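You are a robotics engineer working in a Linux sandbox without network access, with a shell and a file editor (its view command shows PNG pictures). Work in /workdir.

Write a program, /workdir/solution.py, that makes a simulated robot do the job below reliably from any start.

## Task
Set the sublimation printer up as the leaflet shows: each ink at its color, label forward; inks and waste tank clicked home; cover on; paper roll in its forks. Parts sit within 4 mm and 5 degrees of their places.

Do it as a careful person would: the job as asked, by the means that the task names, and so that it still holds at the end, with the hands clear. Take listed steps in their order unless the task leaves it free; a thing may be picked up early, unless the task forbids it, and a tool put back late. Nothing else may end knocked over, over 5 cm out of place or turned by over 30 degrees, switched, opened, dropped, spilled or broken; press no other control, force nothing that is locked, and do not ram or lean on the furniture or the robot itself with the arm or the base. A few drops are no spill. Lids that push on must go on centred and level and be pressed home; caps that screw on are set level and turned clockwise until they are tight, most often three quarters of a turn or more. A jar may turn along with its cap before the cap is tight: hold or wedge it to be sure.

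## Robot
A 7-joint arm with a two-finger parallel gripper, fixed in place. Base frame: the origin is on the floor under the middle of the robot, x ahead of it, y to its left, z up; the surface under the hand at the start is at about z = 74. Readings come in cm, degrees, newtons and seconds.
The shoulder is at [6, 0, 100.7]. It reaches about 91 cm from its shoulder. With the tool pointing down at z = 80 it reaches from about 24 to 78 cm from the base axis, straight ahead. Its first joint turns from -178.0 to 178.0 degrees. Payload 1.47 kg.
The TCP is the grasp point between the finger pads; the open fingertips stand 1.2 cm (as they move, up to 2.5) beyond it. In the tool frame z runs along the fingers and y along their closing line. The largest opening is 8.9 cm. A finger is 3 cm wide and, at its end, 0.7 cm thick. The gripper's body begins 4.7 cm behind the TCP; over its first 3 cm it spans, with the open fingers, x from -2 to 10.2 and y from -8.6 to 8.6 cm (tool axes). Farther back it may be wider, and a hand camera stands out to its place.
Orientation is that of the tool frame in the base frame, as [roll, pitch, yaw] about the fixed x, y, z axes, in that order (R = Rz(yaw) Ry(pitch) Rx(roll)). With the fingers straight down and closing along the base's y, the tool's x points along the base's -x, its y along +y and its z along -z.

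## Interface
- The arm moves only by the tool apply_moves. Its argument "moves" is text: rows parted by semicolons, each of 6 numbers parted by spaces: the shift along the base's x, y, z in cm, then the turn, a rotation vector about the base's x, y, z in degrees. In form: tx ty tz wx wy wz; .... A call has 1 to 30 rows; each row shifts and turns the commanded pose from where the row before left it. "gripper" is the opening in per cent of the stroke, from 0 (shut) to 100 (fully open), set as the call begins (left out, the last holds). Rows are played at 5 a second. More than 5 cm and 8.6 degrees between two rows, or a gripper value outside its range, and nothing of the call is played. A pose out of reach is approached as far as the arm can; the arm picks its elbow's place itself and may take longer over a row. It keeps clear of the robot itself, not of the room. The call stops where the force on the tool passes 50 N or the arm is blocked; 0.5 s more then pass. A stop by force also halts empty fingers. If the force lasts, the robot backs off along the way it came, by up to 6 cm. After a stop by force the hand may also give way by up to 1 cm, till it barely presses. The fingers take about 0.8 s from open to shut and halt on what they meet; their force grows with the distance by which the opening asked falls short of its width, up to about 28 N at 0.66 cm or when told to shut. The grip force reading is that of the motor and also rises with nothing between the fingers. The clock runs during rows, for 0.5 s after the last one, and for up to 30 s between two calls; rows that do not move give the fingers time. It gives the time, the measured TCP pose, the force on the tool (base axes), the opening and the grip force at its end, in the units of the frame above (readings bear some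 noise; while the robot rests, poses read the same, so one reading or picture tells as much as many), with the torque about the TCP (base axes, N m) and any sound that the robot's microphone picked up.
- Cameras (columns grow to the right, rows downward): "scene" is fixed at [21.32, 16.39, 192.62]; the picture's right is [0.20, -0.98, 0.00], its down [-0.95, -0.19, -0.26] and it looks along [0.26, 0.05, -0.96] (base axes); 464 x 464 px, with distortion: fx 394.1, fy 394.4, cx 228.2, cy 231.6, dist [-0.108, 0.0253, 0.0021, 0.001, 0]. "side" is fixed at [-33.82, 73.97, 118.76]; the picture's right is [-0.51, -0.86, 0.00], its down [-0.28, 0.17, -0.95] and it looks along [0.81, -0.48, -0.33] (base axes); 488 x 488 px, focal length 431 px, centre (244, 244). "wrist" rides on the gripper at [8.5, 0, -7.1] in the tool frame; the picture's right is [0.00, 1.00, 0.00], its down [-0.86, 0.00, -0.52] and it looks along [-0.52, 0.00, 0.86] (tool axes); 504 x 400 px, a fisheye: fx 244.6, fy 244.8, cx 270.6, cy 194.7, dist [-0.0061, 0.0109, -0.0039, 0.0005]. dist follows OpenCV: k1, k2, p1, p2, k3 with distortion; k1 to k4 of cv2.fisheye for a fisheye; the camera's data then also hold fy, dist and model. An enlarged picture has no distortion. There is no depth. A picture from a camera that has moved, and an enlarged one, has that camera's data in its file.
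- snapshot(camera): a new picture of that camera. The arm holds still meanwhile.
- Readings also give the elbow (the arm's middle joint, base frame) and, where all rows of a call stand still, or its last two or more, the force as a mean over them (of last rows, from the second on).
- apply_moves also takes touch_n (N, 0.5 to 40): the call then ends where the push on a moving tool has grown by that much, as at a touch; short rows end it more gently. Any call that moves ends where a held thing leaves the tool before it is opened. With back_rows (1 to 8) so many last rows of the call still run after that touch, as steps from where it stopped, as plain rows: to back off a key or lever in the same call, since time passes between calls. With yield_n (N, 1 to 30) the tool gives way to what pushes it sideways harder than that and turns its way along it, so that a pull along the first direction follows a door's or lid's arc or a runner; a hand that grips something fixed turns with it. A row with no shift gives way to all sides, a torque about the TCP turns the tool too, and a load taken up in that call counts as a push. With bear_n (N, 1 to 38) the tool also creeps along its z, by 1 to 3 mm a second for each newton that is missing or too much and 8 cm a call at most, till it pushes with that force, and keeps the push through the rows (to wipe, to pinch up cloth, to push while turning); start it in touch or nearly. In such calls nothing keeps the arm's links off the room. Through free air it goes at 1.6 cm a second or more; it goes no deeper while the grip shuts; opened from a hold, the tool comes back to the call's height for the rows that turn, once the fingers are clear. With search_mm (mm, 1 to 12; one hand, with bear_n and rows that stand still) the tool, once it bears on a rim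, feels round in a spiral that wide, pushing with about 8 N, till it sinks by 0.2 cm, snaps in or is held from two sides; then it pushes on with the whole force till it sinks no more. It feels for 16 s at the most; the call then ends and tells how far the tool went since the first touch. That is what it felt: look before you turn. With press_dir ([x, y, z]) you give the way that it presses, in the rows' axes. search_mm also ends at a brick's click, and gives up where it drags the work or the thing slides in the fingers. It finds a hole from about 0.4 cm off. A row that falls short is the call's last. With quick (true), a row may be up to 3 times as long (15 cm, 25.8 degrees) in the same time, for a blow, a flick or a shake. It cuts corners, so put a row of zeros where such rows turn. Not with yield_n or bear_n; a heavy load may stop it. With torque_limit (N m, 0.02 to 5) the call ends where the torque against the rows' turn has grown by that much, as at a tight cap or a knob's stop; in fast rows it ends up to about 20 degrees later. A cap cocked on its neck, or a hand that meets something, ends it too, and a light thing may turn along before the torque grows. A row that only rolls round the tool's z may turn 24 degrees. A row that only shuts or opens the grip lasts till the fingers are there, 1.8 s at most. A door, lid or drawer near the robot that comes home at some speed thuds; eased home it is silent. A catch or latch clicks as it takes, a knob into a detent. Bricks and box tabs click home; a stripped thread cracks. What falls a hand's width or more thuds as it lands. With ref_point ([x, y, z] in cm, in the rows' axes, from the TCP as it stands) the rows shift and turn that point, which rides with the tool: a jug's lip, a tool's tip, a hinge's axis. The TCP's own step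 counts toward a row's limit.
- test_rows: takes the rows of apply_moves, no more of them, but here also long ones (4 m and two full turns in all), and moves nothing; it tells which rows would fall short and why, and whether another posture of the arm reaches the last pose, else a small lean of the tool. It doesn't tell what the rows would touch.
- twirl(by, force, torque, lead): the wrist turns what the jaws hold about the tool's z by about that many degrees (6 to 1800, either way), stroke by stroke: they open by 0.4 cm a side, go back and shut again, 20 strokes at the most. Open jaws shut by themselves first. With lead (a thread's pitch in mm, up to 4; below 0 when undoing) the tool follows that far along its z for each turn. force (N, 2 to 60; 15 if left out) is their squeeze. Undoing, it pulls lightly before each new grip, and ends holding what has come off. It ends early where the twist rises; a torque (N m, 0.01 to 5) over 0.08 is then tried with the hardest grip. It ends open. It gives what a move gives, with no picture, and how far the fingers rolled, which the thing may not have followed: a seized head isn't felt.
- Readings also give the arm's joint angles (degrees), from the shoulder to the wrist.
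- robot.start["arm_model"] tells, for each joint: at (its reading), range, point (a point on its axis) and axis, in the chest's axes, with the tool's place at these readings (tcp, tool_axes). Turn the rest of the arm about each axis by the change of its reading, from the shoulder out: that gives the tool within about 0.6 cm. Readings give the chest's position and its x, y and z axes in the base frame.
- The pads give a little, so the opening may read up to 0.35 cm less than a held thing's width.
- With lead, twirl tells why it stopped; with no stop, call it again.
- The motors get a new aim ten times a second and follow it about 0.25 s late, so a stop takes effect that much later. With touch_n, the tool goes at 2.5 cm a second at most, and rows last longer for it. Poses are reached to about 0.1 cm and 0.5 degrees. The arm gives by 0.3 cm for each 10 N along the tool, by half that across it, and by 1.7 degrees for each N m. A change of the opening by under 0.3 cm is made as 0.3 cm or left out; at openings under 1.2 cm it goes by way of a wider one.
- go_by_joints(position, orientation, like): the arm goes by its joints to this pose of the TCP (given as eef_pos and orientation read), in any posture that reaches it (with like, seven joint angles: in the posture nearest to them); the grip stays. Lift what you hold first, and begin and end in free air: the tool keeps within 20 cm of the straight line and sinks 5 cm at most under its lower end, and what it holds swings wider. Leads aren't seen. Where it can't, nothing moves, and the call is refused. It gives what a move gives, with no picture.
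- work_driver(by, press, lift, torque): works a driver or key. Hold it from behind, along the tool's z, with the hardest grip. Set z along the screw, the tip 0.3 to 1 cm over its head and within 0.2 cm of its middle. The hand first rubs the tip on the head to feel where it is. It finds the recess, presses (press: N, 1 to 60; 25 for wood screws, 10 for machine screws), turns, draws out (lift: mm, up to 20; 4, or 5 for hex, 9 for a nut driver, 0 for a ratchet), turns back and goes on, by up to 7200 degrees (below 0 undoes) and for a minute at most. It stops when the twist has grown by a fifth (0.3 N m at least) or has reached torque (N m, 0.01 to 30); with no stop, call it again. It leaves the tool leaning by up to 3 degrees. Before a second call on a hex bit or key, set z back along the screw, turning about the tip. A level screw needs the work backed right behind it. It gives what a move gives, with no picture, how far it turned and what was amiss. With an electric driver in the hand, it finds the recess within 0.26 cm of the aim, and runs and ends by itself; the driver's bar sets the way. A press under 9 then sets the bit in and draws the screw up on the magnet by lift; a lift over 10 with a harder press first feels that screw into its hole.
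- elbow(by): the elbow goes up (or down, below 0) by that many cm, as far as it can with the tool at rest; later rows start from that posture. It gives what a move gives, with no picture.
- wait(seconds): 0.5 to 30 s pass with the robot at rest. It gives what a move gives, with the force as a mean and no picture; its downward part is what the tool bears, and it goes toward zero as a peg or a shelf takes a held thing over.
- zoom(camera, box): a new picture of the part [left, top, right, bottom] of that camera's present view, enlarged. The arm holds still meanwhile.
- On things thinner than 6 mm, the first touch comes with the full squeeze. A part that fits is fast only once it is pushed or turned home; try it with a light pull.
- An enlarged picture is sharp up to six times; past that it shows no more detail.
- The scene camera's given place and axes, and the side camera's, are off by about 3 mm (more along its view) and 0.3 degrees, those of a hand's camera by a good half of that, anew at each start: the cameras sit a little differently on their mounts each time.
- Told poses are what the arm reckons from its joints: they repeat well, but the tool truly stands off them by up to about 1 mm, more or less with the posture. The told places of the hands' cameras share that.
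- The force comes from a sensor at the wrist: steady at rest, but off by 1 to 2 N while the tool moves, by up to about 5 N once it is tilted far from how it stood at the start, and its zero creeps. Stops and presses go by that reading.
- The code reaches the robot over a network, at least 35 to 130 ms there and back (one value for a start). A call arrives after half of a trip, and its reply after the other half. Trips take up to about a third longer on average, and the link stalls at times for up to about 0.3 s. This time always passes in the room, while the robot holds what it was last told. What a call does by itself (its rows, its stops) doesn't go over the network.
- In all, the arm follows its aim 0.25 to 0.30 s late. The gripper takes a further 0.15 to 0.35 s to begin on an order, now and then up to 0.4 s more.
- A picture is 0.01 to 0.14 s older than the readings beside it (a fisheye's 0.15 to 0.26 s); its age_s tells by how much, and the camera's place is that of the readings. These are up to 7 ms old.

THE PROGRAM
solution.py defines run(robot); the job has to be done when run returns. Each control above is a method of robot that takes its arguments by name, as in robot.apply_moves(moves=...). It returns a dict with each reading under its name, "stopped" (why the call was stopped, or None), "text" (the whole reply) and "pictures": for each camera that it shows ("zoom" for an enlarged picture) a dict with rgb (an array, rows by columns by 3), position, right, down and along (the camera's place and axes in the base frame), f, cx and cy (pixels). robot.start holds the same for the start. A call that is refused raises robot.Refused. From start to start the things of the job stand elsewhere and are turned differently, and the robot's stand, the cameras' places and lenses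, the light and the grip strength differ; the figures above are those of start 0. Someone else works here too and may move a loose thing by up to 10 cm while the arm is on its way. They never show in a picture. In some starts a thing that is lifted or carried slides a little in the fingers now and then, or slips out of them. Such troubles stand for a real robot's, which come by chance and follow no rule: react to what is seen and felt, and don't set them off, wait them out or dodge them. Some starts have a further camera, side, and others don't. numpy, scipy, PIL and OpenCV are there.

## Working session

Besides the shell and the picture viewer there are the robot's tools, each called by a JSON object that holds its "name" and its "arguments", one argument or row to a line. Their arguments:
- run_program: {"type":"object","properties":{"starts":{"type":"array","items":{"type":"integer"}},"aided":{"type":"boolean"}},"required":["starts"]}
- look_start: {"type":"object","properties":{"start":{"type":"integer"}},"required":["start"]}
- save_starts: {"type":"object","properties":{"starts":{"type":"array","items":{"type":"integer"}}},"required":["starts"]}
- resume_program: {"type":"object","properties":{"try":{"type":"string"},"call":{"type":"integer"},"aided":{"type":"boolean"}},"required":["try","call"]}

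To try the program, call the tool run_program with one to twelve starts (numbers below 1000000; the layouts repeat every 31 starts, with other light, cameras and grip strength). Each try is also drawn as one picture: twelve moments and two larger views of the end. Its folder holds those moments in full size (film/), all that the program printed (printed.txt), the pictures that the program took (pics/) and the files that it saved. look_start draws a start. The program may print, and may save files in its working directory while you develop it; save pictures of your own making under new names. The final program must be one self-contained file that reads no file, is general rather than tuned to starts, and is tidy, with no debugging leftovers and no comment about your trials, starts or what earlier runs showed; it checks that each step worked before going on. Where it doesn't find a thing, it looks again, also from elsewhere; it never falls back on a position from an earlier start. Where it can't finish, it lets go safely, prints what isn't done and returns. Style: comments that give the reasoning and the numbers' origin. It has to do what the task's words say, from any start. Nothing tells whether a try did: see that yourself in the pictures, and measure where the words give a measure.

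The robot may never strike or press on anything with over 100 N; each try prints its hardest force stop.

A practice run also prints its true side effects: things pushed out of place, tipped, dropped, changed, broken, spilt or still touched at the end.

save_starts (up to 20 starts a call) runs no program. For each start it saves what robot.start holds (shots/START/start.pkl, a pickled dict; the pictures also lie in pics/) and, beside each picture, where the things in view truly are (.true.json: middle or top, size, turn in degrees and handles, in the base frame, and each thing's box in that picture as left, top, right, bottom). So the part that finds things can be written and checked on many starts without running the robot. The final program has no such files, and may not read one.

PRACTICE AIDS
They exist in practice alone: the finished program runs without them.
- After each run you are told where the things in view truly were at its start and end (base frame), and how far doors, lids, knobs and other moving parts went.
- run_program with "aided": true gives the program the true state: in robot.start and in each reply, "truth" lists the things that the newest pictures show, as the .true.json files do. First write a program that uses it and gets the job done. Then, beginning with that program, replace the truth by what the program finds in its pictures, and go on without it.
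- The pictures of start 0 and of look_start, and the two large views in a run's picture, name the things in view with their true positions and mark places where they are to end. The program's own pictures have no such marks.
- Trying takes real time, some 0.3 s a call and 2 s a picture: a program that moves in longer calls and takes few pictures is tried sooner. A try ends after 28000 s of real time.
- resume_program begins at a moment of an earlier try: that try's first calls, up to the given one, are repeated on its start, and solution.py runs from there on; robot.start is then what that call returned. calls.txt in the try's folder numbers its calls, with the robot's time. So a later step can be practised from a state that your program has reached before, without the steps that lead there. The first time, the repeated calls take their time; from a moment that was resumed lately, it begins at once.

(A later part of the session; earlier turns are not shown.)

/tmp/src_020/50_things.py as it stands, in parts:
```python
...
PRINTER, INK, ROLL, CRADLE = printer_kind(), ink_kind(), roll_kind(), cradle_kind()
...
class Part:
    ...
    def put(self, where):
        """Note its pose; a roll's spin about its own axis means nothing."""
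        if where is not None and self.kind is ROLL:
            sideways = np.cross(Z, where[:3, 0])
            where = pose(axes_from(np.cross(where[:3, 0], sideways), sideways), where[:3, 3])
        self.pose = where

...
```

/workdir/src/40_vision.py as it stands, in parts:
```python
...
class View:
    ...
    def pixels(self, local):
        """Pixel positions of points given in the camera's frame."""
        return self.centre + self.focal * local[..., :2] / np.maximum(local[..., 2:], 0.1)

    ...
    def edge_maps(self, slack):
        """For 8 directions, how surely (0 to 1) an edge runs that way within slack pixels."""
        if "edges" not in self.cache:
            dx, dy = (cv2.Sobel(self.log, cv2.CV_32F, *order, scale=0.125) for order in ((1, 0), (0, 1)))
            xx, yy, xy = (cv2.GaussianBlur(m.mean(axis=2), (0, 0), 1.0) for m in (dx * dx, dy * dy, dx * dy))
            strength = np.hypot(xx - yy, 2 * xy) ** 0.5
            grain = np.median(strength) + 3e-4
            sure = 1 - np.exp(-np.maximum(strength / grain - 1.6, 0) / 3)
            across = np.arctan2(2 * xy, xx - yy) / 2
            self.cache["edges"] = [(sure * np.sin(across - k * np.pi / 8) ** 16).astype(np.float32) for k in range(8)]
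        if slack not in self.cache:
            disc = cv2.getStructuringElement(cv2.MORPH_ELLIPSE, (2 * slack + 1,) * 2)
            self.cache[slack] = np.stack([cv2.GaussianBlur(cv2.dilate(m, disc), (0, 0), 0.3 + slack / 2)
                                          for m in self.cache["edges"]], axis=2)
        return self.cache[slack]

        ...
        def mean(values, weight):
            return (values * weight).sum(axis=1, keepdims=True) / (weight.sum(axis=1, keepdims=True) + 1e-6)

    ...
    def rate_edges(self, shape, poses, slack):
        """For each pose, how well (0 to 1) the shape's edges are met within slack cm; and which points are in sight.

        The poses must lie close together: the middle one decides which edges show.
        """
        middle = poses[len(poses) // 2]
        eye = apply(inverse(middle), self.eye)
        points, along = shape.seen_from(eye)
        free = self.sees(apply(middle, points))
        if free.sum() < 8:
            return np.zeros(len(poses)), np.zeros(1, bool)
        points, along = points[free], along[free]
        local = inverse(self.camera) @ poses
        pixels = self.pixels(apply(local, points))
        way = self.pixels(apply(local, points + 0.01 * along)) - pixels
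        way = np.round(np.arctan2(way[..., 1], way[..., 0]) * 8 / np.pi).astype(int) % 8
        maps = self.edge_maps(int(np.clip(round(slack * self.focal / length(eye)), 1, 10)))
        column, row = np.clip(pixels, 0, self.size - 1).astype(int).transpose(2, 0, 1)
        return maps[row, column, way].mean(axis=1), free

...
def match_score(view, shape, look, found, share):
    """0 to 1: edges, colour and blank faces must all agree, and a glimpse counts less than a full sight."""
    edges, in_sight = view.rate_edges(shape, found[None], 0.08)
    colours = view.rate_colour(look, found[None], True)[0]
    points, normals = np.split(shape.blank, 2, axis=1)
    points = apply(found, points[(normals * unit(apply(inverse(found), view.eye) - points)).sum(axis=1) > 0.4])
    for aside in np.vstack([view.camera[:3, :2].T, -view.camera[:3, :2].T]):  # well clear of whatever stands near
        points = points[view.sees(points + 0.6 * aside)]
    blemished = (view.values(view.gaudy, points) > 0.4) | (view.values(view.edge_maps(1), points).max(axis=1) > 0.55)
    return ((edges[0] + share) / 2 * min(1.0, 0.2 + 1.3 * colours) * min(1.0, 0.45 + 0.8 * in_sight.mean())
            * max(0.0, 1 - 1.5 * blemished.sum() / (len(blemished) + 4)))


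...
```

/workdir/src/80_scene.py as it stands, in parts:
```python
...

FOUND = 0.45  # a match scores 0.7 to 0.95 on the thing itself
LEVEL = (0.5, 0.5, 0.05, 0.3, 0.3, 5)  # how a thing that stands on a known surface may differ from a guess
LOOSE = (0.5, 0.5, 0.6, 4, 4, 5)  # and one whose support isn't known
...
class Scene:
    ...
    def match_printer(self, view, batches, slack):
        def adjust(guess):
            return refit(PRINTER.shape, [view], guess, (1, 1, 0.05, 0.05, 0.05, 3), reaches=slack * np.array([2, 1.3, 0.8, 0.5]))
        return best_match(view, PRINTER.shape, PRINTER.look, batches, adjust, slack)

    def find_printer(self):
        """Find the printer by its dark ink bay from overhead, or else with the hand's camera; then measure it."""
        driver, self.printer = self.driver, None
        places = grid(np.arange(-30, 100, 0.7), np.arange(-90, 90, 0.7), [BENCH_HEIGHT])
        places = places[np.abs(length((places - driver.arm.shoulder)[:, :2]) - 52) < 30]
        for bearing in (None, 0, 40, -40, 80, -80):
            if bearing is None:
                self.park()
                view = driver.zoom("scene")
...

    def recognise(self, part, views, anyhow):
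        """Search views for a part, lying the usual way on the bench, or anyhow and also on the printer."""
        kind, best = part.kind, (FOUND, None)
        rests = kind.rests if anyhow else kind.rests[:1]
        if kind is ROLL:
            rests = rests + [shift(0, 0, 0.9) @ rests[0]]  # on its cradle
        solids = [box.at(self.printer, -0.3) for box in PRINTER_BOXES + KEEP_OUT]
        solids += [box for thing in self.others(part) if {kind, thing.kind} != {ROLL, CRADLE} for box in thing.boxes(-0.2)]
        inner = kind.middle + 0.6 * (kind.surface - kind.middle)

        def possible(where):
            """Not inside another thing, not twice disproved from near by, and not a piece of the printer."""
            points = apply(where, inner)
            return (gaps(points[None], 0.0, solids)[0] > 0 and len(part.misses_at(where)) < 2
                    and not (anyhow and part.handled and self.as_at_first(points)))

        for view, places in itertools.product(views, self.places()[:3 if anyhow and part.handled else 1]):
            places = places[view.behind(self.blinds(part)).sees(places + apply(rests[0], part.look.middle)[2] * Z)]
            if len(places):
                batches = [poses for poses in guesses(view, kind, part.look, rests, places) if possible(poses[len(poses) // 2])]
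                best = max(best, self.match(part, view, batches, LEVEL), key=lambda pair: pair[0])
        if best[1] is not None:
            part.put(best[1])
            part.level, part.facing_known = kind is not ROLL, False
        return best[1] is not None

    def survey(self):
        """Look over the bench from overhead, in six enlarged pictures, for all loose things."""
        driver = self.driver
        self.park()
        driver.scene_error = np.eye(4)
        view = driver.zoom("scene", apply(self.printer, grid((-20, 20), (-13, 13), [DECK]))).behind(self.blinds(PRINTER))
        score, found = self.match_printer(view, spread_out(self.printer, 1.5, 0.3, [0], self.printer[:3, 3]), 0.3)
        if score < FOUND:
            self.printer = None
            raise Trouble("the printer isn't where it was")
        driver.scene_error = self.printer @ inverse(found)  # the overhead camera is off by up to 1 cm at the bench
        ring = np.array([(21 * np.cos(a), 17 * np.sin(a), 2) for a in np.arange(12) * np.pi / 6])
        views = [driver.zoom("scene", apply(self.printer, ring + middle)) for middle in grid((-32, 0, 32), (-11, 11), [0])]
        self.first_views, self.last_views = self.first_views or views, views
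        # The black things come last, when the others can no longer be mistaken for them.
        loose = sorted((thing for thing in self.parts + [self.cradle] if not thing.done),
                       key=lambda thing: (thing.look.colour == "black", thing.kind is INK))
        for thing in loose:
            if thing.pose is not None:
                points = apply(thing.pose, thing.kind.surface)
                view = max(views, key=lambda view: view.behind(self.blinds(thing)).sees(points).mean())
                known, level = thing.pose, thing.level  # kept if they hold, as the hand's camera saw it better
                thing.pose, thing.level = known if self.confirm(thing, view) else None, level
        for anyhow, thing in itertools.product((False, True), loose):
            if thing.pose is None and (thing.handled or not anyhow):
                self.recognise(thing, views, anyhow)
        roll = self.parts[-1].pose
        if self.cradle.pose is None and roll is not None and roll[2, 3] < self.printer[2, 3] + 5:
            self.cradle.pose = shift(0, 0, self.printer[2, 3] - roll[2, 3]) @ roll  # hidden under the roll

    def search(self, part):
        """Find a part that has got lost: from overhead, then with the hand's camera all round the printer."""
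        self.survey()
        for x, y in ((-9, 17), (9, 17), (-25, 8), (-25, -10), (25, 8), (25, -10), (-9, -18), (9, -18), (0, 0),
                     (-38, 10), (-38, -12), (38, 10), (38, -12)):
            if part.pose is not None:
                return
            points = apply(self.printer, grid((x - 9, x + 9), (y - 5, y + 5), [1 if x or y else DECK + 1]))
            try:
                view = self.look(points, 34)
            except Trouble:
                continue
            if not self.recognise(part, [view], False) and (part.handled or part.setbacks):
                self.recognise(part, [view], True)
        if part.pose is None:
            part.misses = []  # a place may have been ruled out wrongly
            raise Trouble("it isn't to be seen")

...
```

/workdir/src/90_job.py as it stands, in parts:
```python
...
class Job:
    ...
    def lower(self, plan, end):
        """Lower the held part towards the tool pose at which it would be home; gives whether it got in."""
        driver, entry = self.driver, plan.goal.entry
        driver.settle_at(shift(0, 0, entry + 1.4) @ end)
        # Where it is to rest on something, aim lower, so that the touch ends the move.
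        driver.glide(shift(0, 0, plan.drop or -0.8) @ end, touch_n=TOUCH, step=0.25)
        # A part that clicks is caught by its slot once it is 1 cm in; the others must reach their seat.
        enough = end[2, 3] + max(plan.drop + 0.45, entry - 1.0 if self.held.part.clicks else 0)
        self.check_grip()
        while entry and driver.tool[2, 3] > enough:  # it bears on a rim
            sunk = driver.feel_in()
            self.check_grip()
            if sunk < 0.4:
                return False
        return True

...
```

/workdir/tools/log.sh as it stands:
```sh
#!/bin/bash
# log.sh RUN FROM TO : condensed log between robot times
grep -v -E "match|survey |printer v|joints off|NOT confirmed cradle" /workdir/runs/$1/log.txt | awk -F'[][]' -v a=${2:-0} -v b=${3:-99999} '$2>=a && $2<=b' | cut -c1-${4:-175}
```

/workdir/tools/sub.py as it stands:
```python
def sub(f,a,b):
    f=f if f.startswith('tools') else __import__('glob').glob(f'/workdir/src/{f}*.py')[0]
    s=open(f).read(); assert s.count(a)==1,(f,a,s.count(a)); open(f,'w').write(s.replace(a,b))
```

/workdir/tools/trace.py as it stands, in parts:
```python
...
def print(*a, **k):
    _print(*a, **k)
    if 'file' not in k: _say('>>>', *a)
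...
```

```bash
cd /workdir; grep -h "cpu" runs/023_*/log.txt; grep -H -B1 -A1 SEARCH runs/023_*/log.txt | cut -c10-190; for s in 12 16 14; do echo == $s; grep -E "match (cyan|black)|>>>|survey (cyan|black)|TAKE (cyan|black)|carried" runs/023_start$s/log.txt | grep -v loose | head -42 | cut -c1-140; done
```

```text
[726] cpu 142 rss 577
[793] cpu 193 rss 632
[758] cpu 150 rss 661
[752] cpu 138 rss 590
[632] cpu 105 rss 423
[700] cpu 145 rss 617
start16/log.txt-[254]     apply_moves z 89.23 F [ 0.  -0.7  0.6] w 5.00  stopped in row 3: it sank and bears agai
start16/log.txt:[254]     SEARCH [-0.1, 0.04, -1.84] stopped in row 3: it sank and bears again, or is held from two sides; the commanded pose is now the measured one
start16/log.txt-[257] ADVANCE black ink

start24/log.txt-[97]     apply_moves z 90.61 F [ 0.   0.2 -0.2] w 4.99  stopped in row 3: it sank and bears agai
start24/log.txt:[97]     SEARCH [0.03, -0.24, -1.57] stopped in row 3: it sank and bears again, or is held from two sides; the commanded pose is now the measured one
start24/log.txt-[100] ADVANCE black ink

start24/log.txt-[449]     apply_moves z 92.28 F [ 0.1 -0.9  0.1] w 1.29  stopped in row 23: the force on the tool
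start24/log.txt:[466]     SEARCH [-0.08, -0.16, -0.09] None
start24/log.txt-[470]   in hand v33 [-0.01  0.02  0.33 -0.09 -0.42 -0.16] w 1.33

start24/log.txt-[484]     apply_moves z 92.15 F [-0.2 -0.6 -0.2] w 1.29  stopped in row 3: it sank and bears agai
start24/log.txt:[484]     SEARCH [0.02, -0.14, -0.77] stopped in row 3: it sank and bears again, or is held from two sides; the commanded pose is now the measured one
start24/log.txt-[487] ADVANCE cover
== 12
[26]   match cyan ink v5 level 0.75 [-23.56 -19.56   1.11   0.97   0.24  -0.  ]
[26]   match cyan ink v7 level 0.70 [-23.62 -19.3    1.11   0.97   0.23  -0.  ]
[26]   match black ink v5 level 0.81 [-32.36   0.99   1.1    1.    -0.07  -0.  ]
[26]   match black ink v6 level 0.83 [-32.36   0.99   1.1    1.    -0.07  -0.  ]
[26]   match black ink v10 level 0.30 [40.86 -1.06  1.1   0.01 -1.   -0.  ]
[26]   survey black ink [-32.36   0.99   1.1    1.    -0.07  -0.  ]
[26]   survey cyan ink [-23.56 -19.56   1.11   0.97   0.24  -0.  ]
[54]   match black ink v11 level 0.96 [-32.48   1.2    1.14   1.    -0.07   0.  ]
[54]   match black ink v11 level 0.73 [-25.49   0.66   1.1   -1.     0.07  -0.  ]
[54] TAKE black ink
[80]   match black ink v12 level 0.83 [-32.47   1.11   1.05   1.    -0.07  -0.  ]
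[103]     carried (-29, 1, 19) (-24, 2, 19) (-19, 3, 20) (-15, 3, 21) (-10, 4, 22) (-5, 5, 23) (0, 6, 24) (0, 6, 16)
[115]   match black ink v14 level 0.90 [ 3.03  4.22 11.83 -0.87  0.49  0.  ]
[115] TAKE black ink
[131]   match black ink v15 level 0.84 [ 3.04  4.23 11.81 -0.87  0.5   0.  ]
[147]     carried (-5, 3, 19) (-9, -1, 22) (-12, -5, 22) (-12, -5, 19)
[191]   match cyan ink v18 level 0.96 [-23.74 -19.35   1.12   0.97   0.24  -0.  ]
[191] TAKE cyan ink
[208]   match cyan ink v19 level 0.96 [-23.74 -19.36   1.13   0.97   0.24  -0.  ]
[213] >>> cyan ink: the hand met something on its way down
[220]   match cyan ink v21 level 0.30 [-17.21 -18.21   1.11   0.83   0.55  -0.  ]
[220]   match cyan ink v23 level 0.65 [-17.56 -17.87   1.11   0.97   0.24  -0.  ]
[220]   survey black ink [-13.84  -5.21   7.6    0.     0.     0.  ]
[220]   survey cyan ink [-17.56 -17.87   1.11   0.97   0.24  -0.  ]
[232]   match cyan ink v27 level 0.91 [-17.48 -17.82   1.13   0.96   0.27   0.  ]
[232] >>> cyan ink: its label can't be read from here
[240]   match cyan ink v28 level 0.96 [-17.29 -18.08   1.13   0.96   0.28  -0.  ]
[240] TAKE cyan ink
[257]   match cyan ink v29 level 0.76 [-17.37 -18.07   1.07   0.96   0.28  -0.01]
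[280]     carried (-16, -18, 17) (-11, -14, 18) (-7, -11, 19) (-3, -7, 19) (2, -4, 20) (2, -4, 16)
[294]   match cyan ink v31 level 0.86 [ 0.61 -2.71 11.82  0.86 -0.5   0.  ]
[294] TAKE cyan ink
[309]   match cyan ink v32 level 0.85 [ 0.58 -2.8  11.82  0.87 -0.49  0.  ]
[330]     carried (2, -5, 19) (0, -5, 19) (-3, -5, 23) (-6, -5, 23) (-9, -5, 23)
[405]     carried (-32, -12, 11) (-27, -11, 23) (-22, -9, 23) (-16, -8, 23) (-11, -7, 23) (-6, -5, 23)
[482]     carried (-30, -10, 18) (-25, -9, 21) (-19, -8, 24) (-14, -7, 26) (-8, -6, 29) (-3, -5, 31) (-3, -5, 23)
[556]     carried (-28, 12, 22) (-24, 8, 24) (-20, 5, 26) (-17, 1, 28) (-13, -2, 30) (-9, -5, 32) (-9, -5, 24)
[614]     carried (25, 7, 18) (21, 3, 20) (17, -1, 22) (13, -5, 24) (13, -5, 20)
[699]     carried (39, 1, 17) (33, 2, 17) (27, 3, 17) (21, 4, 24) (16, 5, 24) (10, 5, 24) (4, 6, 25) (-2, 7, 25)
[726] >>> The printer is set up.
== 16
[24]   match cyan ink v5 level 0.80 [-33.57  -1.3    1.11  -0.13  -0.99  -0.  ]
[24]   match cyan ink v6 level 0.88 [-33.57  -1.35   1.11  -0.13  -0.99  -0.  ]
[24]   match black ink v5 level 0.84 [-22.92  -5.48   1.11  -0.2   -0.98   0.  ]
[24]   match black ink v6 level 0.81 [-22.91  -5.47   1.11  -0.21  -0.98  -0.  ]
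[24]   match black ink v7 level 0.27 [-21.57 -11.81   1.1   -0.     1.     0.  ]
[24]   match black ink v8 level 0.33 [-21.6  -11.42   1.1    0.     1.     0.  ]
[24]   survey black ink [-22.92  -5.48   1.11  -0.2   -0.98   0.  ]
[24]   survey cyan ink [-33.57  -1.35   1.11  -0.13  -0.99  -0.  ]
[50]   match black ink v11 level 0.93 [-22.93  -5.42   1.12  -0.2   -0.98   0.  ]
[50]   match black ink v11 level 0.71 [-24.35 -12.3    1.13   0.2    0.98   0.  ]
[50] TAKE black ink
[70]   match black ink v12 level 0.88 [-22.85  -5.47   1.01  -0.2   -0.98  -0.  ]
[87] >>> black ink: stopped in row 6: the held thing left the tool; the commanded pose is now the measured one
[94]   match cyan ink v14 level 0.81 [-33.56  -1.31   1.11  -0.13  -0.99  -0.  ]
[94]   match black ink v14 level 0.86 [-21.75  -8.2    1.1   -0.89  -0.46   0.  ]
[94]   match black ink v15 level 0.80 [-21.76  -8.19   1.1   -0.89  -0.46   0.  ]
[94]   match black ink v17 level 0.39 [-21.56  -3.8    1.11  -0.01  -1.    -0.  ]
[94]   survey black ink [-21.75  -8.2    1.1   -0.89  -0.46   0.  ]
[94]   survey cyan ink [-33.57  -1.35   1.11  -0.13  -0.99  -0.  ]
[113]   match black ink v20 level 0.95 [-21.7   -8.14   1.08  -0.89  -0.46  -0.  ]
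[113]   match black ink v20 level 0.86 [-27.96 -11.33   1.13   0.89   0.46  -0.  ]
[113] TAKE black ink
[125]   match black ink v21 level 0.75 [-21.7   -8.2    1.01  -0.89  -0.46  -0.  ]
[132] >>> black ink: the hand met something on its way down
[140]   match cyan ink v23 level 0.81 [-33.57  -1.3    1.11  -0.13  -0.99  -0.  ]
[140]   match black ink v23 level 0.81 [-25.93 -14.33   1.11  -0.88  -0.48  -0.  ]
[140]   survey black ink [-25.93 -14.33   1.11  -0.88  -0.48  -0.  ]
[140]   survey cyan ink [-33.57  -1.35   1.11  -0.13  -0.99  -0.  ]
[158]   match black ink v29 level 0.95 [-25.86 -14.23   1.07  -0.88  -0.48  -0.  ]
[158]   match black ink v29 level 0.87 [-32.02 -17.58   1.12   0.87   0.48  -0.  ]
[158] TAKE black ink
[179]   match black ink v30 level 0.93 [-25.85 -14.27   1.01  -0.88  -0.48   0.  ]
[200]     carried (-29, -16, 18) (-23, -14, 19) (-18, -12, 20) (-13, -10, 21) (-7, -8, 22) (-2, -6, 23) (4, -4, 24) (4, -5, 16)
[213]   match black ink v32 level 0.88 [ 7.07 -4.56 11.8  -1.   -0.    0.  ]
[213] TAKE black ink
[224]   match black ink v33 level 0.94 [ 6.98 -4.55 11.77 -1.   -0.01 -0.  ]
[243]     carried (2, -5, 23) (-3, -5, 23) (-7, -5, 23) (-12, -5, 23) (-12, -5, 19)
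[288]   match cyan ink v36 level 0.94 [-33.35  -1.37   1.13  -0.12  -0.99  -0.  ]
[288] TAKE cyan ink
[297]   match cyan ink v37 level 0.85 [-33.43  -1.39   1.04  -0.13  -0.99  -0.01]
[318]     carried (-29, -6, 10) (-24, -6, 23) (-19, -6, 23) (-14, -5, 23) (-9, -5, 23)
[404]     carried (-15, -18, 18) (-12, -13, 19) (-9, -8, 20) (-6, -4, 21) (-3, 1, 22) (0, 6, 24) (0, 6, 16)
== 14
[26]   match cyan ink v5 level 0.87 [-11.9  -17.68   1.11  -0.9   -0.43  -0.  ]
[26]   match cyan ink v7 level 0.84 [-11.9  -17.69   1.11  -0.9   -0.43  -0.  ]
[26]   match black ink v5 level 0.87 [-28.85   8.08   1.1    0.89   0.45   0.  ]
[26]   match black ink v6 level 0.85 [-28.85   8.09   1.1    0.89   0.45   0.  ]
[26]   match black ink v7 level 0.43 [20.6  -9.49  1.1  -0.    1.   -0.  ]
[26]   match black ink v8 level 0.59 [-28.6    7.8    1.1    0.86   0.5    0.  ]
[26]   survey black ink [-28.85   8.08   1.1    0.89   0.45   0.  ]
[26]   survey cyan ink [-11.9  -17.68   1.11  -0.9   -0.43  -0.  ]
[53]   match black ink v11 level 0.93 [-28.86   8.01   1.09   0.9    0.44   0.  ]
[53]   match black ink v11 level 0.67 [-22.44  11.21   1.09  -0.9   -0.44  -0.  ]
[53] TAKE black ink
[76]   match black ink v12 level 0.86 [-28.78   8.2    0.96   0.9    0.44   0.  ]
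[87] >>> black ink: stopped in row 1: the held thing left the tool; the commanded pose is now the measured one
[94]   match cyan ink v14 level 0.85 [-11.89 -17.69   1.11  -0.9   -0.43  -0.  ]
[94]   match black ink v14 level 0.87 [-28.49   7.6    1.1    0.9    0.43   0.  ]
[94]   match black ink v15 level 0.83 [-28.5    7.61   1.1    0.9    0.43   0.  ]
[94]   match black ink v16 level 0.41 [20.6  -9.36  1.1  -0.    1.   -0.  ]
[94]   match black ink v17 level 0.70 [-28.46   7.55   1.1    0.9    0.44   0.  ]
[94]   survey black ink [-28.49   7.6    1.1    0.9    0.43   0.  ]
[94]   survey cyan ink [-11.9  -17.68   1.11  -0.9   -0.43  -0.  ]
[112]   match black ink v20 level 0.96 [-28.52   7.52   1.1    0.9    0.43   0.  ]
[112]   match black ink v20 level 0.63 [-22.14  10.57   1.09  -0.9   -0.43  -0.  ]
[112] TAKE black ink
[132]   match black ink v21 level 0.84 [-28.43   7.71   0.96   0.9    0.43   0.  ]
[156]     carried (-25, 9, 23) (-21, 7, 24) (-16, 5, 25) (-11, 2, 26) (-6, 0, 27) (-1, -2, 28) (3, -5, 29) (3, -4, 16)
[170]   match black ink v23 level 0.91 [ 0.39 -2.85 11.83  0.86 -0.5   0.  ]
[170] TAKE black ink
[180]   match black ink v24 level 0.90 [ 0.53 -2.86 11.73  0.87 -0.5  -0.  ]
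[193] >>> black ink: stopped in row 3: the held thing left the tool; the commanded pose is now the measured one
[198]   match cyan ink v26 level 0.88 [-11.9  -17.69   1.11  -0.9   -0.43  -0.  ]
[198]   match black ink v28 level 0.49 [20.6 -9.2  1.1 -0.   1.  -0. ]
[198]   match black ink v29 level 0.39 [20.59 -1.64  1.1  -0.    1.   -0.  ]
[198]   survey black ink [20.6 -9.2  1.1 -0.   1.  -0. ]
[198]   survey cyan ink [-11.9  -17.68   1.11  -0.9   -0.43  -0.  ]
[216] >>> black ink: it isn't where it was
[222]   match cyan ink v34 level 0.86 [-11.9  -17.69   1.11  -0.9   -0.43  -0.  ]
[222]   match black ink v36 level 0.45 [20.6  -9.47  1.1  -0.    1.   -0.  ]
[222]   match black ink v37 level 0.33 [20.57  5.69  1.1   0.   -1.    0.  ]
[222]   survey black ink [20.6  -9.47  1.1  -0.    1.   -0.  ]
[222]   survey cyan ink [-11.9  -17.68   1.11  -0.9   -0.43  -0.  ]
[239]   match cyan ink v40 level 0.94 [-12.01 -17.61   1.14  -0.9   -0.43   0.  ]
[239] TAKE cyan ink
```

```bash
cd /workdir && cat > /tmp/e.py <<'E'
exec(open('tools/sub.py').read())
sub('40','''        """For 8 directions, how surely (0 to 1) an edge runs that way within slack pixels."""''','''        """For 8 directions, how surely (0 to 255) an edge runs that way within slack pixels."""''')
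sub('40','''[(sure * np.sin(across - k * np.pi / 8) ** 16).astype(np.float32) for k in range(8)]''','''[np.uint8(255 * sure * np.sin(across - k * np.pi / 8) ** 16) for k in range(8)]''')
sub('40','''        return maps[row, column, way].mean(axis=1), free''','''        return maps[row, column, way].mean(axis=1) / 255, free''')
sub('40','''.max(axis=1) > 0.55)''','''.max(axis=1) > 140)''')
src=open('src/80_scene.py').read()
a=src.index('    def recognise(self, part, views, anyhow):'); b=src.index('        rests = kind.rests if anyhow')
src=src[:a]+'''    def likeliest(self, part, views, anyhow):
        """The best (score, pose) for a part lying the usual way on the bench, or anyhow and also on the printer."""
        kind, best = part.kind, (FOUND, None)
'''+src[b:]
open('src/80_scene.py','w').write(src)
sub('80','''        if best[1] is not None:
            part.put(best[1])
            part.level, part.facing_known = kind is not ROLL, False
        return best[1] is not None
''','''        return best

    def recognise(self, part, views, anyhow):
        """Search views for a part whose place isn't known."""
        best = self.likeliest(part, views, False)
        if anyhow and best[0] < SURE:
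            best = max(best, self.likeliest(part, views, True), key=lambda pair: pair[0])
        part.put(best[1])
        part.level, part.facing_known = part.kind is not ROLL, False
''')
sub('80','''        for anyhow, thing in itertools.product((False, True), loose):
            if thing.pose is None and (thing.handled or not anyhow):
                self.recognise(thing, views, anyhow)
''','''        for thing in sorted(loose, key=lambda thing: thing.handled):
            if thing.pose is None:
                self.recognise(thing, views, thing.handled)
        for view in views:
            view.cache.clear()
''')
sub('80','''            if not self.recognise(part, [view], False) and (part.handled or part.setbacks):
                self.recognise(part, [view], True)
''','''            self.recognise(part, [view], part.handled or part.setbacks > 0)
''')
sub('80','''FOUND = 0.45  # a match scores 0.7 to 0.95 on the thing itself
''','''FOUND, SURE = 0.45, 0.65  # a match scores 0.7 to 0.95 on the thing itself, and up to 0.5 on a shadow
''')
sub('90','''max(plan.drop + 0.45, entry''','''max(plan.drop + 0.55, entry''')
E
python /tmp/e.py && cat > /tmp/mem2.py <<'E'
import tracemalloc, resource, sys
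tracemalloc.start()
exec(open('/workdir/tools/survey_test.py').read())
print([x/1e6 for x in tracemalloc.get_traced_memory()], resource.getrusage(0).ru_maxrss/1024)
E
python /tmp/mem2.py 023_start14 023_start12; tools/build.sh
```

```text
14  was 0.76/0.00 pap 0.84/0.30 cya 0.87/0.00 mag 0.94/0.00 yel 0.85/0.00 cov 0.90/0.09 bla 0.87/0.44 | ghost [(np.float64(0.55), [19.0, -0.0, 4.0]), (np.float64(0.53), [19.0, 2.0, 2.0])] 59s
12  was 0.79/0.00 pap 0.86/0.35 cya 0.75/0.16 mag 0.84/0.03 yel 0.85/0.00 cov 0.83/0.26 bla 0.83/0.31 | ghost [(np.float64(0.54), [-26.0, -9.0, 4.0]), (np.float64(0.49), [-26.0, -9.0, 4.0])] 54s
[158.216489, 226.419376] 313.859375
1910 solution.py
```

{"name": "run_program", "arguments": {
  "starts": [58,59,60,61,37,38]
}}

```text
start 58: the program ran to its end; ended at 782 s after 506 calls; force stops 0; side effects: none; picture: runs/024_start58/film.png
truly, at the start (base frame, cm): ink bay cover middle [41.0, 60.1, 76.9], turned -80.0 degrees; transfer paper roll middle [78.7, 6.3, 77.7], turned 53.0 degrees; waste ink tank middle [70.1, 16.1, 76.9], turned -67.0 degrees; black ink cartridge middle [32.5, 45.6, 75.1], turned -115.0 degrees; cyan ink cartridge middle [28.7, 29.7, 75.1], turned -90.0 degrees; magenta ink cartridge middle [17.2, 45.2, 75.1], turned -12.0 degrees; yellow ink cartridge middle [24.1, 53.4, 75.1], turned 134.0 degrees
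truly, at the end (base frame, cm): ink bay cover middle [40.8, 34.3, 87.7], turned -45.0 degrees; transfer paper roll middle [56.1, 36.6, 88.2], turned 135.0 degrees; waste ink tank middle [56.3, 18.8, 84.4], turned -45.0 degrees; black ink cartridge middle [37.7, 37.4, 85.0], turned -45.0 degrees; cyan ink cartridge middle [39.8, 35.3, 85.0], turned -45.0 degrees; magenta ink cartridge middle [41.9, 33.2, 85.0], turned -45.0 degrees; yellow ink cartridge middle [44.0, 31.0, 85.0], turned -45.0 degrees
black ink: stopped in row 8: the held thing left the tool; the commanded pose is now the measured one
cyan ink: stopped in row 3: the held thing left the tool; the commanded pose is now the measured one
waste tank: it isn't in the fingers
The printer is set up.

start 59: the program ran to its end; ended at 700 s after 439 calls; force stops 0; side effects: none; picture: runs/024_start59/film.png
truly, at the start (base frame, cm): ink bay cover middle [64.7, 17.8, 76.9], turned 30.0 degrees; transfer paper roll middle [59.3, -39.1, 77.7], turned 8.0 degrees; waste ink tank middle [36.1, -29.0, 76.9], turned -153.0 degrees; black ink cartridge middle [44.6, 18.2, 75.1], turned -23.0 degrees; cyan ink cartridge middle [36.5, -0.6, 75.1], turned 55.0 degrees; magenta ink cartridge middle [53.1, 30.2, 75.1], turned -48.0 degrees; yellow ink cartridge middle [33.1, 15.2, 75.1], turned 29.0 degrees; sublimation printer middle [53.3, -9.0, 81.8], turned -90.0 degrees; roll cradle middle [59.3, -39.1, 75.1], turned -82.0 degrees; leaflet middle [87.0, -7.4, 97.3], turned -88.0 degrees
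truly, at the end (base frame, cm): ink bay cover middle [48.2, 0.3, 87.7], turned 90.0 degrees; transfer paper roll middle [60.5, -9.2, 88.2], turned 90.0 degrees; waste ink tank middle [48.1, -21.5, 84.4], turned -90.0 degrees; black ink cartridge middle [48.1, 4.8, 85.1], turned -90.0 degrees; cyan ink cartridge middle [48.1, 1.8, 85.0], turned -91.0 degrees; magenta ink cartridge middle [48.1, -1.2, 85.0], turned -90.0 degrees; yellow ink cartridge middle [48.1, -4.2, 85.0], turned -90.0 degrees
cyan ink: the hand met something on its way down
The printer is set up.

start 60: the program ran to its end; ended at 738 s after 480 calls; force stops 0; side effects: none; picture: runs/024_start60/film.png
truly, at the start (base frame, cm): ink bay cover middle [51.7, 4.7, 76.9], turned -56.0 degrees; transfer paper roll middle [56.0, -63.0, 77.7], turned -4.0 degrees; waste ink tank middle [41.7, -54.0, 76.9], turned -175.0 degrees; black ink cartridge middle [27.6, -6.3, 75.1], turned -10.0 degrees; cyan ink cartridge middle [31.0, -26.8, 75.1], turned -48.0 degrees; magenta ink cartridge middle [32.4, 4.1, 75.1], turned -31.0 degrees; yellow ink cartridge middle [49.8, 19.2, 75.1], turned 79.0 degrees; sublimation printer middle [48.3, -24.0, 81.8], turned -90.0 degrees; leaflet middle [81.8, -22.5, 97.3], turned -92.0 degrees
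truly, at the end (base frame, cm): ink bay cover middle [43.1, -14.8, 87.7], turned -90.0 degrees; transfer paper roll middle [55.4, -23.9, 88.2], turned 90.0 degrees; waste ink tank middle [43.1, -36.5, 84.4], turned -90.0 degrees; black ink cartridge middle [43.1, -10.2, 85.0], turned -90.0 degrees; cyan ink cartridge middle [43.1, -13.2, 85.0], turned -90.0 degrees; magenta ink cartridge middle [43.1, -16.2, 85.1], turned -90.0 degrees; yellow ink cartridge middle [43.1, -19.2, 85.0], turned -90.0 degrees
black ink: it isn't where it was
waste tank: it isn't in the fingers
The printer is set up.

start 61: the program ran to its end; ended at 743 s after 493 calls; force stops 0; side effects: none; picture: runs/024_start61/film.png
truly, at the start (base frame, cm): ink bay cover middle [62.5, 22.0, 76.9], turned -147.0 degrees; transfer paper roll middle [52.6, -32.0, 77.7], turned -10.0 degrees; waste ink tank middle [30.1, -31.6, 76.9], turned 68.0 degrees; black ink cartridge middle [30.6, 10.7, 75.1], turned -7.0 degrees; cyan ink cartridge middle [33.9, 26.3, 75.1], turned 143.0 degrees; magenta ink cartridge middle [55.8, 33.2, 75.1], turned -7.0 degrees; yellow ink cartridge middle [28.0, -4.2, 75.1], turned 163.0 degrees; sublimation printer middle [48.3, -4.0, 81.8], turned -90.0 degrees
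truly, at the end (base frame, cm): ink bay cover middle [43.0, 5.3, 87.7], turned -90.0 degrees; transfer paper roll middle [55.5, -4.0, 88.2], turned 90.0 degrees; waste ink tank middle [43.1, -16.5, 84.4], turned 90.0 degrees; black ink cartridge middle [43.1, 9.8, 85.0], turned -89.0 degrees; cyan ink cartridge middle [43.1, 6.8, 85.0], turned -90.0 degrees; magenta ink cartridge middle [43.1, 3.8, 85.0], turned -90.0 degrees; yellow ink cartridge middle [43.1, 0.8, 85.0], turned -90.0 degrees
yellow ink: the arm finds no way there
yellow ink: the arm finds no way there
The printer is set up.

start 37: the program ran to its end; ended at 739 s after 459 calls; force stops 0; side effects: none; picture: runs/024_start37/film.png
truly, at the start (base frame, cm): ink bay cover middle [24.7, 54.2, 76.9], turned -146.0 degrees; transfer paper roll middle [57.5, 12.8, 76.8], turned 45.0 degrees; waste ink tank middle [25.4, 25.3, 76.9], turned -116.0 degrees; black ink cartridge middle [5.3, 54.3, 75.1], turned 23.0 degrees; cyan ink cartridge middle [28.4, 74.4, 75.1], turned -143.0 degrees; magenta ink cartridge middle [14.2, 35.7, 75.1], turned -131.0 degrees; yellow ink cartridge middle [8.6, 45.1, 75.1], turned -125.0 degrees; sublimation printer middle [40.5, 34.9, 81.8], turned -45.0 degrees
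truly, at the end (base frame, cm): ink bay cover middle [30.2, 37.8, 87.7], turned 135.0 degrees; transfer paper roll middle [45.6, 40.1, 88.2], turned 135.0 degrees; waste ink tank middle [45.7, 22.4, 84.4], turned -45.0 degrees; black ink cartridge middle [27.1, 40.9, 85.0], turned -45.0 degrees; cyan ink cartridge middle [29.2, 38.8, 85.0], turned -45.0 degrees; magenta ink cartridge middle [31.3, 36.7, 85.1], turned -45.0 degrees; yellow ink cartridge middle [33.4, 34.6, 85.0], turned -45.0 degrees
The printer is set up.

start 38: the program ran to its end; ended at 826 s after 527 calls; force stops 0; side effects: none; picture: runs/024_start38/film.png
truly, at the start (base frame, cm): ink bay cover middle [34.3, 51.1, 76.9], turned -138.0 degrees; transfer paper roll middle [82.5, 7.8, 77.7], turned 43.0 degrees; waste ink tank middle [54.7, -3.3, 76.9], turned -97.0 degrees; black ink cartridge middle [25.2, 41.1, 75.1], turned 142.0 degrees; cyan ink cartridge middle [17.7, 50.6, 75.1], turned -79.0 degrees; magenta ink cartridge middle [28.8, 62.6, 75.1], turned -110.0 degrees; yellow ink cartridge middle [21.6, 29.5, 75.1], turned 39.0 degrees; sublimation printer middle [47.6, 27.8, 81.8], turned -45.0 degrees
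truly, at the end (base frame, cm): ink bay cover middle [37.3, 30.8, 87.7], turned 135.0 degrees; transfer paper roll middle [52.6, 32.9, 88.2], turned 135.0 degrees; waste ink tank middle [52.7, 15.3, 84.4], turned -45.0 degrees; black ink cartridge middle [34.1, 33.9, 85.0], turned -45.0 degrees; cyan ink cartridge middle [36.3, 31.8, 85.1], turned -45.0 degrees; magenta ink cartridge middle [38.4, 29.6, 85.0], turned -45.0 degrees; yellow ink cartridge middle [40.5, 27.5, 85.0], turned -45.0 degrees
waste tank: it isn't in the fingers
The printer is set up.
```

```bash
cd /workdir; grep -h "cpu" runs/024_*/log.txt; grep -n ">>>" runs/024_start61/log.txt; tools/log.sh 024_start61 300 480 200 | grep -v "apply_moves"; echo; tools/log.sh 024_start60 20 140 | grep -v apply_moves;  grep "black ink" runs/024_start60/log.txt | head -20 | cut -c1-130
```

```text
[739] cpu 182 rss 267
[826] cpu 148 rss 264
[782] cpu 136 rss 274
[700] cpu 124 rss 266
[738] cpu 135 rss 278
[742] cpu 134 rss 264
136:[375] >>> yellow ink: the arm finds no way there
168:[429] >>> yellow ink: the arm finds no way there
279:[742] >>> The printer is set up.
[303] ADVANCE magenta ink
[308]   label True [-7.75 -5.11  9.87  0.14 -0.21  0.87]
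[308]   offset magenta ink [0.05 0.09 2.27] 0.9 deg
[308] PRESS magenta ink
[308]   offset magenta ink [0.05 0.09 2.27] 0.9 deg
[327] ADVANCE yellow ink
[335]   label True x up
[335] TAKE yellow ink
[335] PLAN yellow ink 189 cost 10.2 w 5.0 lean 30/30 drop 0.0 [ 6.53 -6.25 11.8  -0.87  0.5   0.  ] [-40. -20.  37. 156.   0.  68. 156.] [  1.  -2.  -1. 131. -28.  69. 134.]
[375] SET_DOWN 
[375]     travel failed no clear path [-39. -20.  36. 155.   0.  69. 156.] [  1.  -2.  -1. 131. -28.  69. 134.]
[375] >>> yellow ink: the arm finds no way there
[375] RECOVER 
[377]     carried (1, -22, 10)
[386] SURVEY
[390] ADVANCE yellow ink
[403] TAKE yellow ink
[403] PLAN yellow ink 154 cost 10.0 w 5.0 lean 15/15 drop 0.0 [ 6.53 -6.25 11.8  -0.87  0.5   0.  ] [-13. -27.   7. 163.  -3.  57. 158.] [ -4.  -6.  -1. 135. -16.  59. 125.]
[429] SET_DOWN 
[429]     travel failed no clear path [-13. -28.   8. 162.  -3.  59. 158.] [ -4.  -6.  -1. 135. -16.  59. 125.]
[429] >>> yellow ink: the arm finds no way there
[429] RECOVER 
[431]     carried (0, -20, 10)
[441] SURVEY
[444] ADVANCE yellow ink
[452] TAKE yellow ink
[452] PLAN yellow ink 135 cost 9.9 w 5.0 lean 15/15 drop 0.0 [ 6.53 -6.25 11.8  -0.87  0.5   0.  ] [-12. -25.   7. 162.  -3.  57. 159.] [ -3.  -6.  -1. 134. -16.  59. 125.]
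[478] SET_DOWN 

[43] printer [ 48.29 -24.04  74.19  -0.04  -0.02 -90.08] mount [-0.18  0.    0.22 -0.02  0.03  0.02] ['black ink', 'cyan ink', 'magenta ink', 'yellow ink']
[43] SURVEY
[45] ADVANCE black ink
[72]   NOT confirmed black ink
[72] >>> black ink: it isn't where it was
[72] RECOVER 
[73] SURVEY
[78] ADVANCE black ink
[97]   label True x up
[97] TAKE black ink
[97] PLAN black ink 309 cost 10.7 w 5.0 lean 30/30 drop 0.0 [ 6.53 -6.25 11.8  -0.87  0.5   0.  ] [  50.  -34.  -67.  152.  -25.   77. -155.] [ -51.    9.    5.  119.   31.   
[135] SET_DOWN 
[43] printer [ 48.29 -24.04  74.19  -0.04  -0.02 -90.08] mount [-0.18  0.    0.22 -0.02  0.03  0.02] ['black ink', 'cyan ink', 'ma
[45]   match black ink v5 level 0.48 [-42.48  -1.68   1.1   -0.55   0.84   0.  ]
[45]   match black ink v6 level 0.55 [-42.19  -1.51   1.1   -0.53   0.85   0.  ]
[45]   survey black ink [-42.19  -1.51   1.1   -0.53   0.85   0.  ]
[45] ADVANCE black ink
[72]   match black ink v11 level 0.27 [-42.45  -1.65   1.09  -0.48   0.88  -0.  ]
[72]   match black ink v11 loose 0.35 [-42.85  -2.06   0.36  -0.46   0.89   0.04]
[72]   match black ink v11 loose 0.30 [-45.6    3.09   0.59   0.54  -0.84   0.01]
[72]   NOT confirmed black ink
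[72] >>> black ink: it isn't where it was
[78]   match black ink v13 level 0.58 [-16.81 -17.39   1.1   -0.27  -0.96  -0.  ]
[78]   survey black ink [-16.81 -17.39   1.1   -0.27  -0.96  -0.  ]
[78] ADVANCE black ink
[97]   match black ink v19 level 0.91 [-16.86 -17.21   1.01  -0.27  -0.96  -0.  ]
[97]   match black ink v19 loose 0.91 [-16.81 -17.25   0.94  -0.27  -0.96   0.  ]
[97]   match black ink v19 level 0.85 [-18.85 -23.95   1.08   0.27   0.96  -0.  ]
[97]   match black ink v19 loose 0.83 [-18.87 -23.94   1.1    0.27   0.96  -0.01]
[97] TAKE black ink
[97] PLAN black ink 309 cost 10.7 w 5.0 lean 30/30 drop 0.0 [ 6.53 -6.25 11.8  -0.87  0.5   0.  ] [  50.  -34.  -67.  152.  -25.  
[121]   match black ink v20 level 0.85 [-16.75 -17.28   0.9   -0.27  -0.96  -0.  ]
```

```bash
cd /workdir && grep -E "^\[(45|78)\].*(survey|match)" runs/024_start60/log.txt | cut -c1-120; python tools/show.py 024_start60 5-7 11 13 14; cat /tmp/p.py
```

```text
[45]   match waste tank v9 level 0.76 [30.06 -6.6  -0.   -0.07 -0.07 95.9 ]
[45]   match waste tank v10 level 0.77 [30.06 -6.66 -0.   -0.07  0.03 94.22]
[45]   match paper roll v5 level 0.40 [-41.61 -12.67   2.8    0.04   0.01  89.96]
[45]   match paper roll v7 level 0.25 [  -3.6   -20.98    2.8    -0.02   -0.03 -179.92]
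[45]   match paper roll v9 level 0.74 [39.43  7.78  2.8   0.04  0.05 86.5 ]
[45]   match paper roll v10 level 0.86 [39.04  7.66  3.7   0.04  0.03 86.5 ]
[45]   match cyan ink v7 level 0.65 [  5.29 -15.25   1.1   -0.73  -0.69   0.  ]
[45]   match magenta ink v5 level 0.77 [-26.32 -13.02   1.1   -0.53  -0.85  -0.  ]
[45]   match yellow ink v5 level 0.37 [-45.74  -1.19   1.1    0.76   0.65  -0.  ]
[45]   match yellow ink v6 level 0.39 [-45.9   -1.32   1.1    0.76   0.65  -0.  ]
[45]   match cover v5 level 0.91 [ -28.73    3.36   -0.      0.05   -0.07 -145.53]
[45]   match cover v6 level 0.93 [ -28.74    3.36   -0.      0.04   -0.06 -145.59]
[45]   match black ink v5 level 0.48 [-42.48  -1.68   1.1   -0.55   0.84   0.  ]
[45]   match black ink v6 level 0.55 [-42.19  -1.51   1.1   -0.53   0.85   0.  ]
[45]   survey black ink [-42.19  -1.51   1.1   -0.53   0.85   0.  ]
[45]   survey cyan ink [  5.29 -15.25   1.1   -0.73  -0.69   0.  ]
[45]   survey magenta ink [-26.32 -13.02   1.1   -0.53  -0.85  -0.  ]
[45]   survey yellow ink None
[45]   survey cover [ -28.74    3.36   -0.      0.04   -0.06 -145.59]
[45]   survey waste tank [30.06 -6.66 -0.   -0.07  0.03 94.22]
[45]   survey paper roll [39.04  7.66  3.7   0.04  0.03 86.5 ]
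[45]   survey cradle [39.03  7.66 -0.02  0.04  0.03 86.5 ]
[78]   match waste tank v17 level 0.78 [30.07 -6.66  0.   -0.19  0.1  94.62]
[78]   match waste tank v17 loose 0.78 [30.09 -6.69  0.07 -0.92  0.67 94.36]
[78]   match paper roll v18 loose 0.86 [39.07  7.68  3.62  0.35 -0.05 86.54]
[78]   match cyan ink v15 level 0.73 [  5.47 -15.     1.1   -0.74  -0.67   0.  ]
[78]   match cyan ink v15 loose 0.74 [  5.61 -15.08   0.77  -0.75  -0.67  -0.01]
[78]   match magenta ink v13 level 0.79 [-26.34 -13.     1.1   -0.52  -0.85  -0.  ]
[78]   match magenta ink v13 loose 0.82 [-26.46 -12.92   0.92  -0.52  -0.85  -0.07]
[78]   match cover v14 level 0.92 [ -28.74    3.36   -0.01    0.09   -0.1  -145.6 ]
[78]   match cover v14 loose 0.92 [ -28.76    3.38   -0.19    0.52   -0.27 -145.58]
[78]   match yellow ink v13 level 0.42 [-45.72  -0.99   1.1    0.78   0.63  -0.  ]
[78]   match yellow ink v14 level 0.51 [-46.53   0.09   1.1    0.91   0.42  -0.  ]
[78]   match black ink v13 level 0.58 [-16.81 -17.39   1.1   -0.27  -0.96  -0.  ]
[78]   survey black ink [-16.81 -17.39   1.1   -0.27  -0.96  -0.  ]
[78]   survey cyan ink [  5.29 -15.25   1.1   -0.73  -0.69   0.  ]
[78]   survey magenta ink [-26.32 -13.02   1.1   -0.53  -0.85  -0.  ]
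[78]   survey yellow ink [-46.53   0.09   1.1    0.91   0.42  -0.  ]
[78]   survey cover [ -28.74    3.36   -0.      0.04   -0.06 -145.59]
[78]   survey waste tank [30.06 -6.66 -0.   -0.07  0.03 94.22]
[78]   survey paper roll [39.04  7.66  3.7   0.04  0.03 86.5 ]
[78]   survey cradle [39.03  7.66 -0.02  0.04  0.03 86.5 ]
exec(open('/workdir/tools/lib.py').read())
np.set_printoptions(precision=1,suppress=True,linewidth=200)
def setup(s,name):
    th=truth(s); P=printer_of(s); d=Driver(FakeRobot(s)); pl=Planner(d)
    parts=job_parts(); cr=Part('cradle',CRADLE)
    for i in range(4): parts[i].home=shift(SLOT_XS[i],ROW_Y,7.6)
    for p in parts+[cr]: p.pose=true_pose(p.name,th[NAMES[p.name]]) if NAMES[p.name] in th else None
    for p in parts:
        if p.name==name: break
        p.pose=P@p.home
    obs=[b.at(P) for b in PRINTER_BOXES+KEEP_OUT]+[b for o in parts+[cr] if o is not p for b in o.boxes()]
    return d,pl,P,p,obs,parts+[cr]
if __name__=='__main__' and len(sys.argv)>1:
  for s,name in ((11,'magenta ink'),(5,'magenta ink'),(25,'yellow ink'),(5,'paper roll')):
    d,pl,P,p,obs,parts=setup(s,name)
    print('==',s,name,'base in printer frame',apply(inverse(P),d.arm.shoulder))
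    for o in parts:
        if o.pose is not None: print('   ',o.name,apply(inverse(P)@o.pose,o.kind.middle),(inverse(P)@o.pose)[:3,2 if o.kind is INK else 0])
    tools,widths,costs,fam=all_grasps(p.kind)
    for spin in p.kind.spins:
      st=p.pose@spin@tools
      for w in np.unique(widths):
        left=np.flatnonzero((widths==w)&(lean(st)<STEEPEST)); room=hand_gaps(st[left],[w,w+SPARE_OPENING],obs,-9); ok=left[room>=.25]
        print(' w',w,'n',len(left),'best room %.2f'%room.max(initial=-9),'free',len(ok))
        for f in np.unique(fam[ok]):
            m=ok[fam[ok]==f]; idx,q=d.arm.postures(st[m]); c=d.clearance(q,obs,5.0,None,with_hand=False)
            print('     fam',f,len(m),'z',(inverse(P)@st[m[0]])[:3,2],'x',(inverse(P)@st[m[0]])[:3,0],'reach',len(set(idx)),'clear',(c>1).sum(),'max %.1f'%c.max(initial=-9),q[c.argmax()] if len(q) else '')
```

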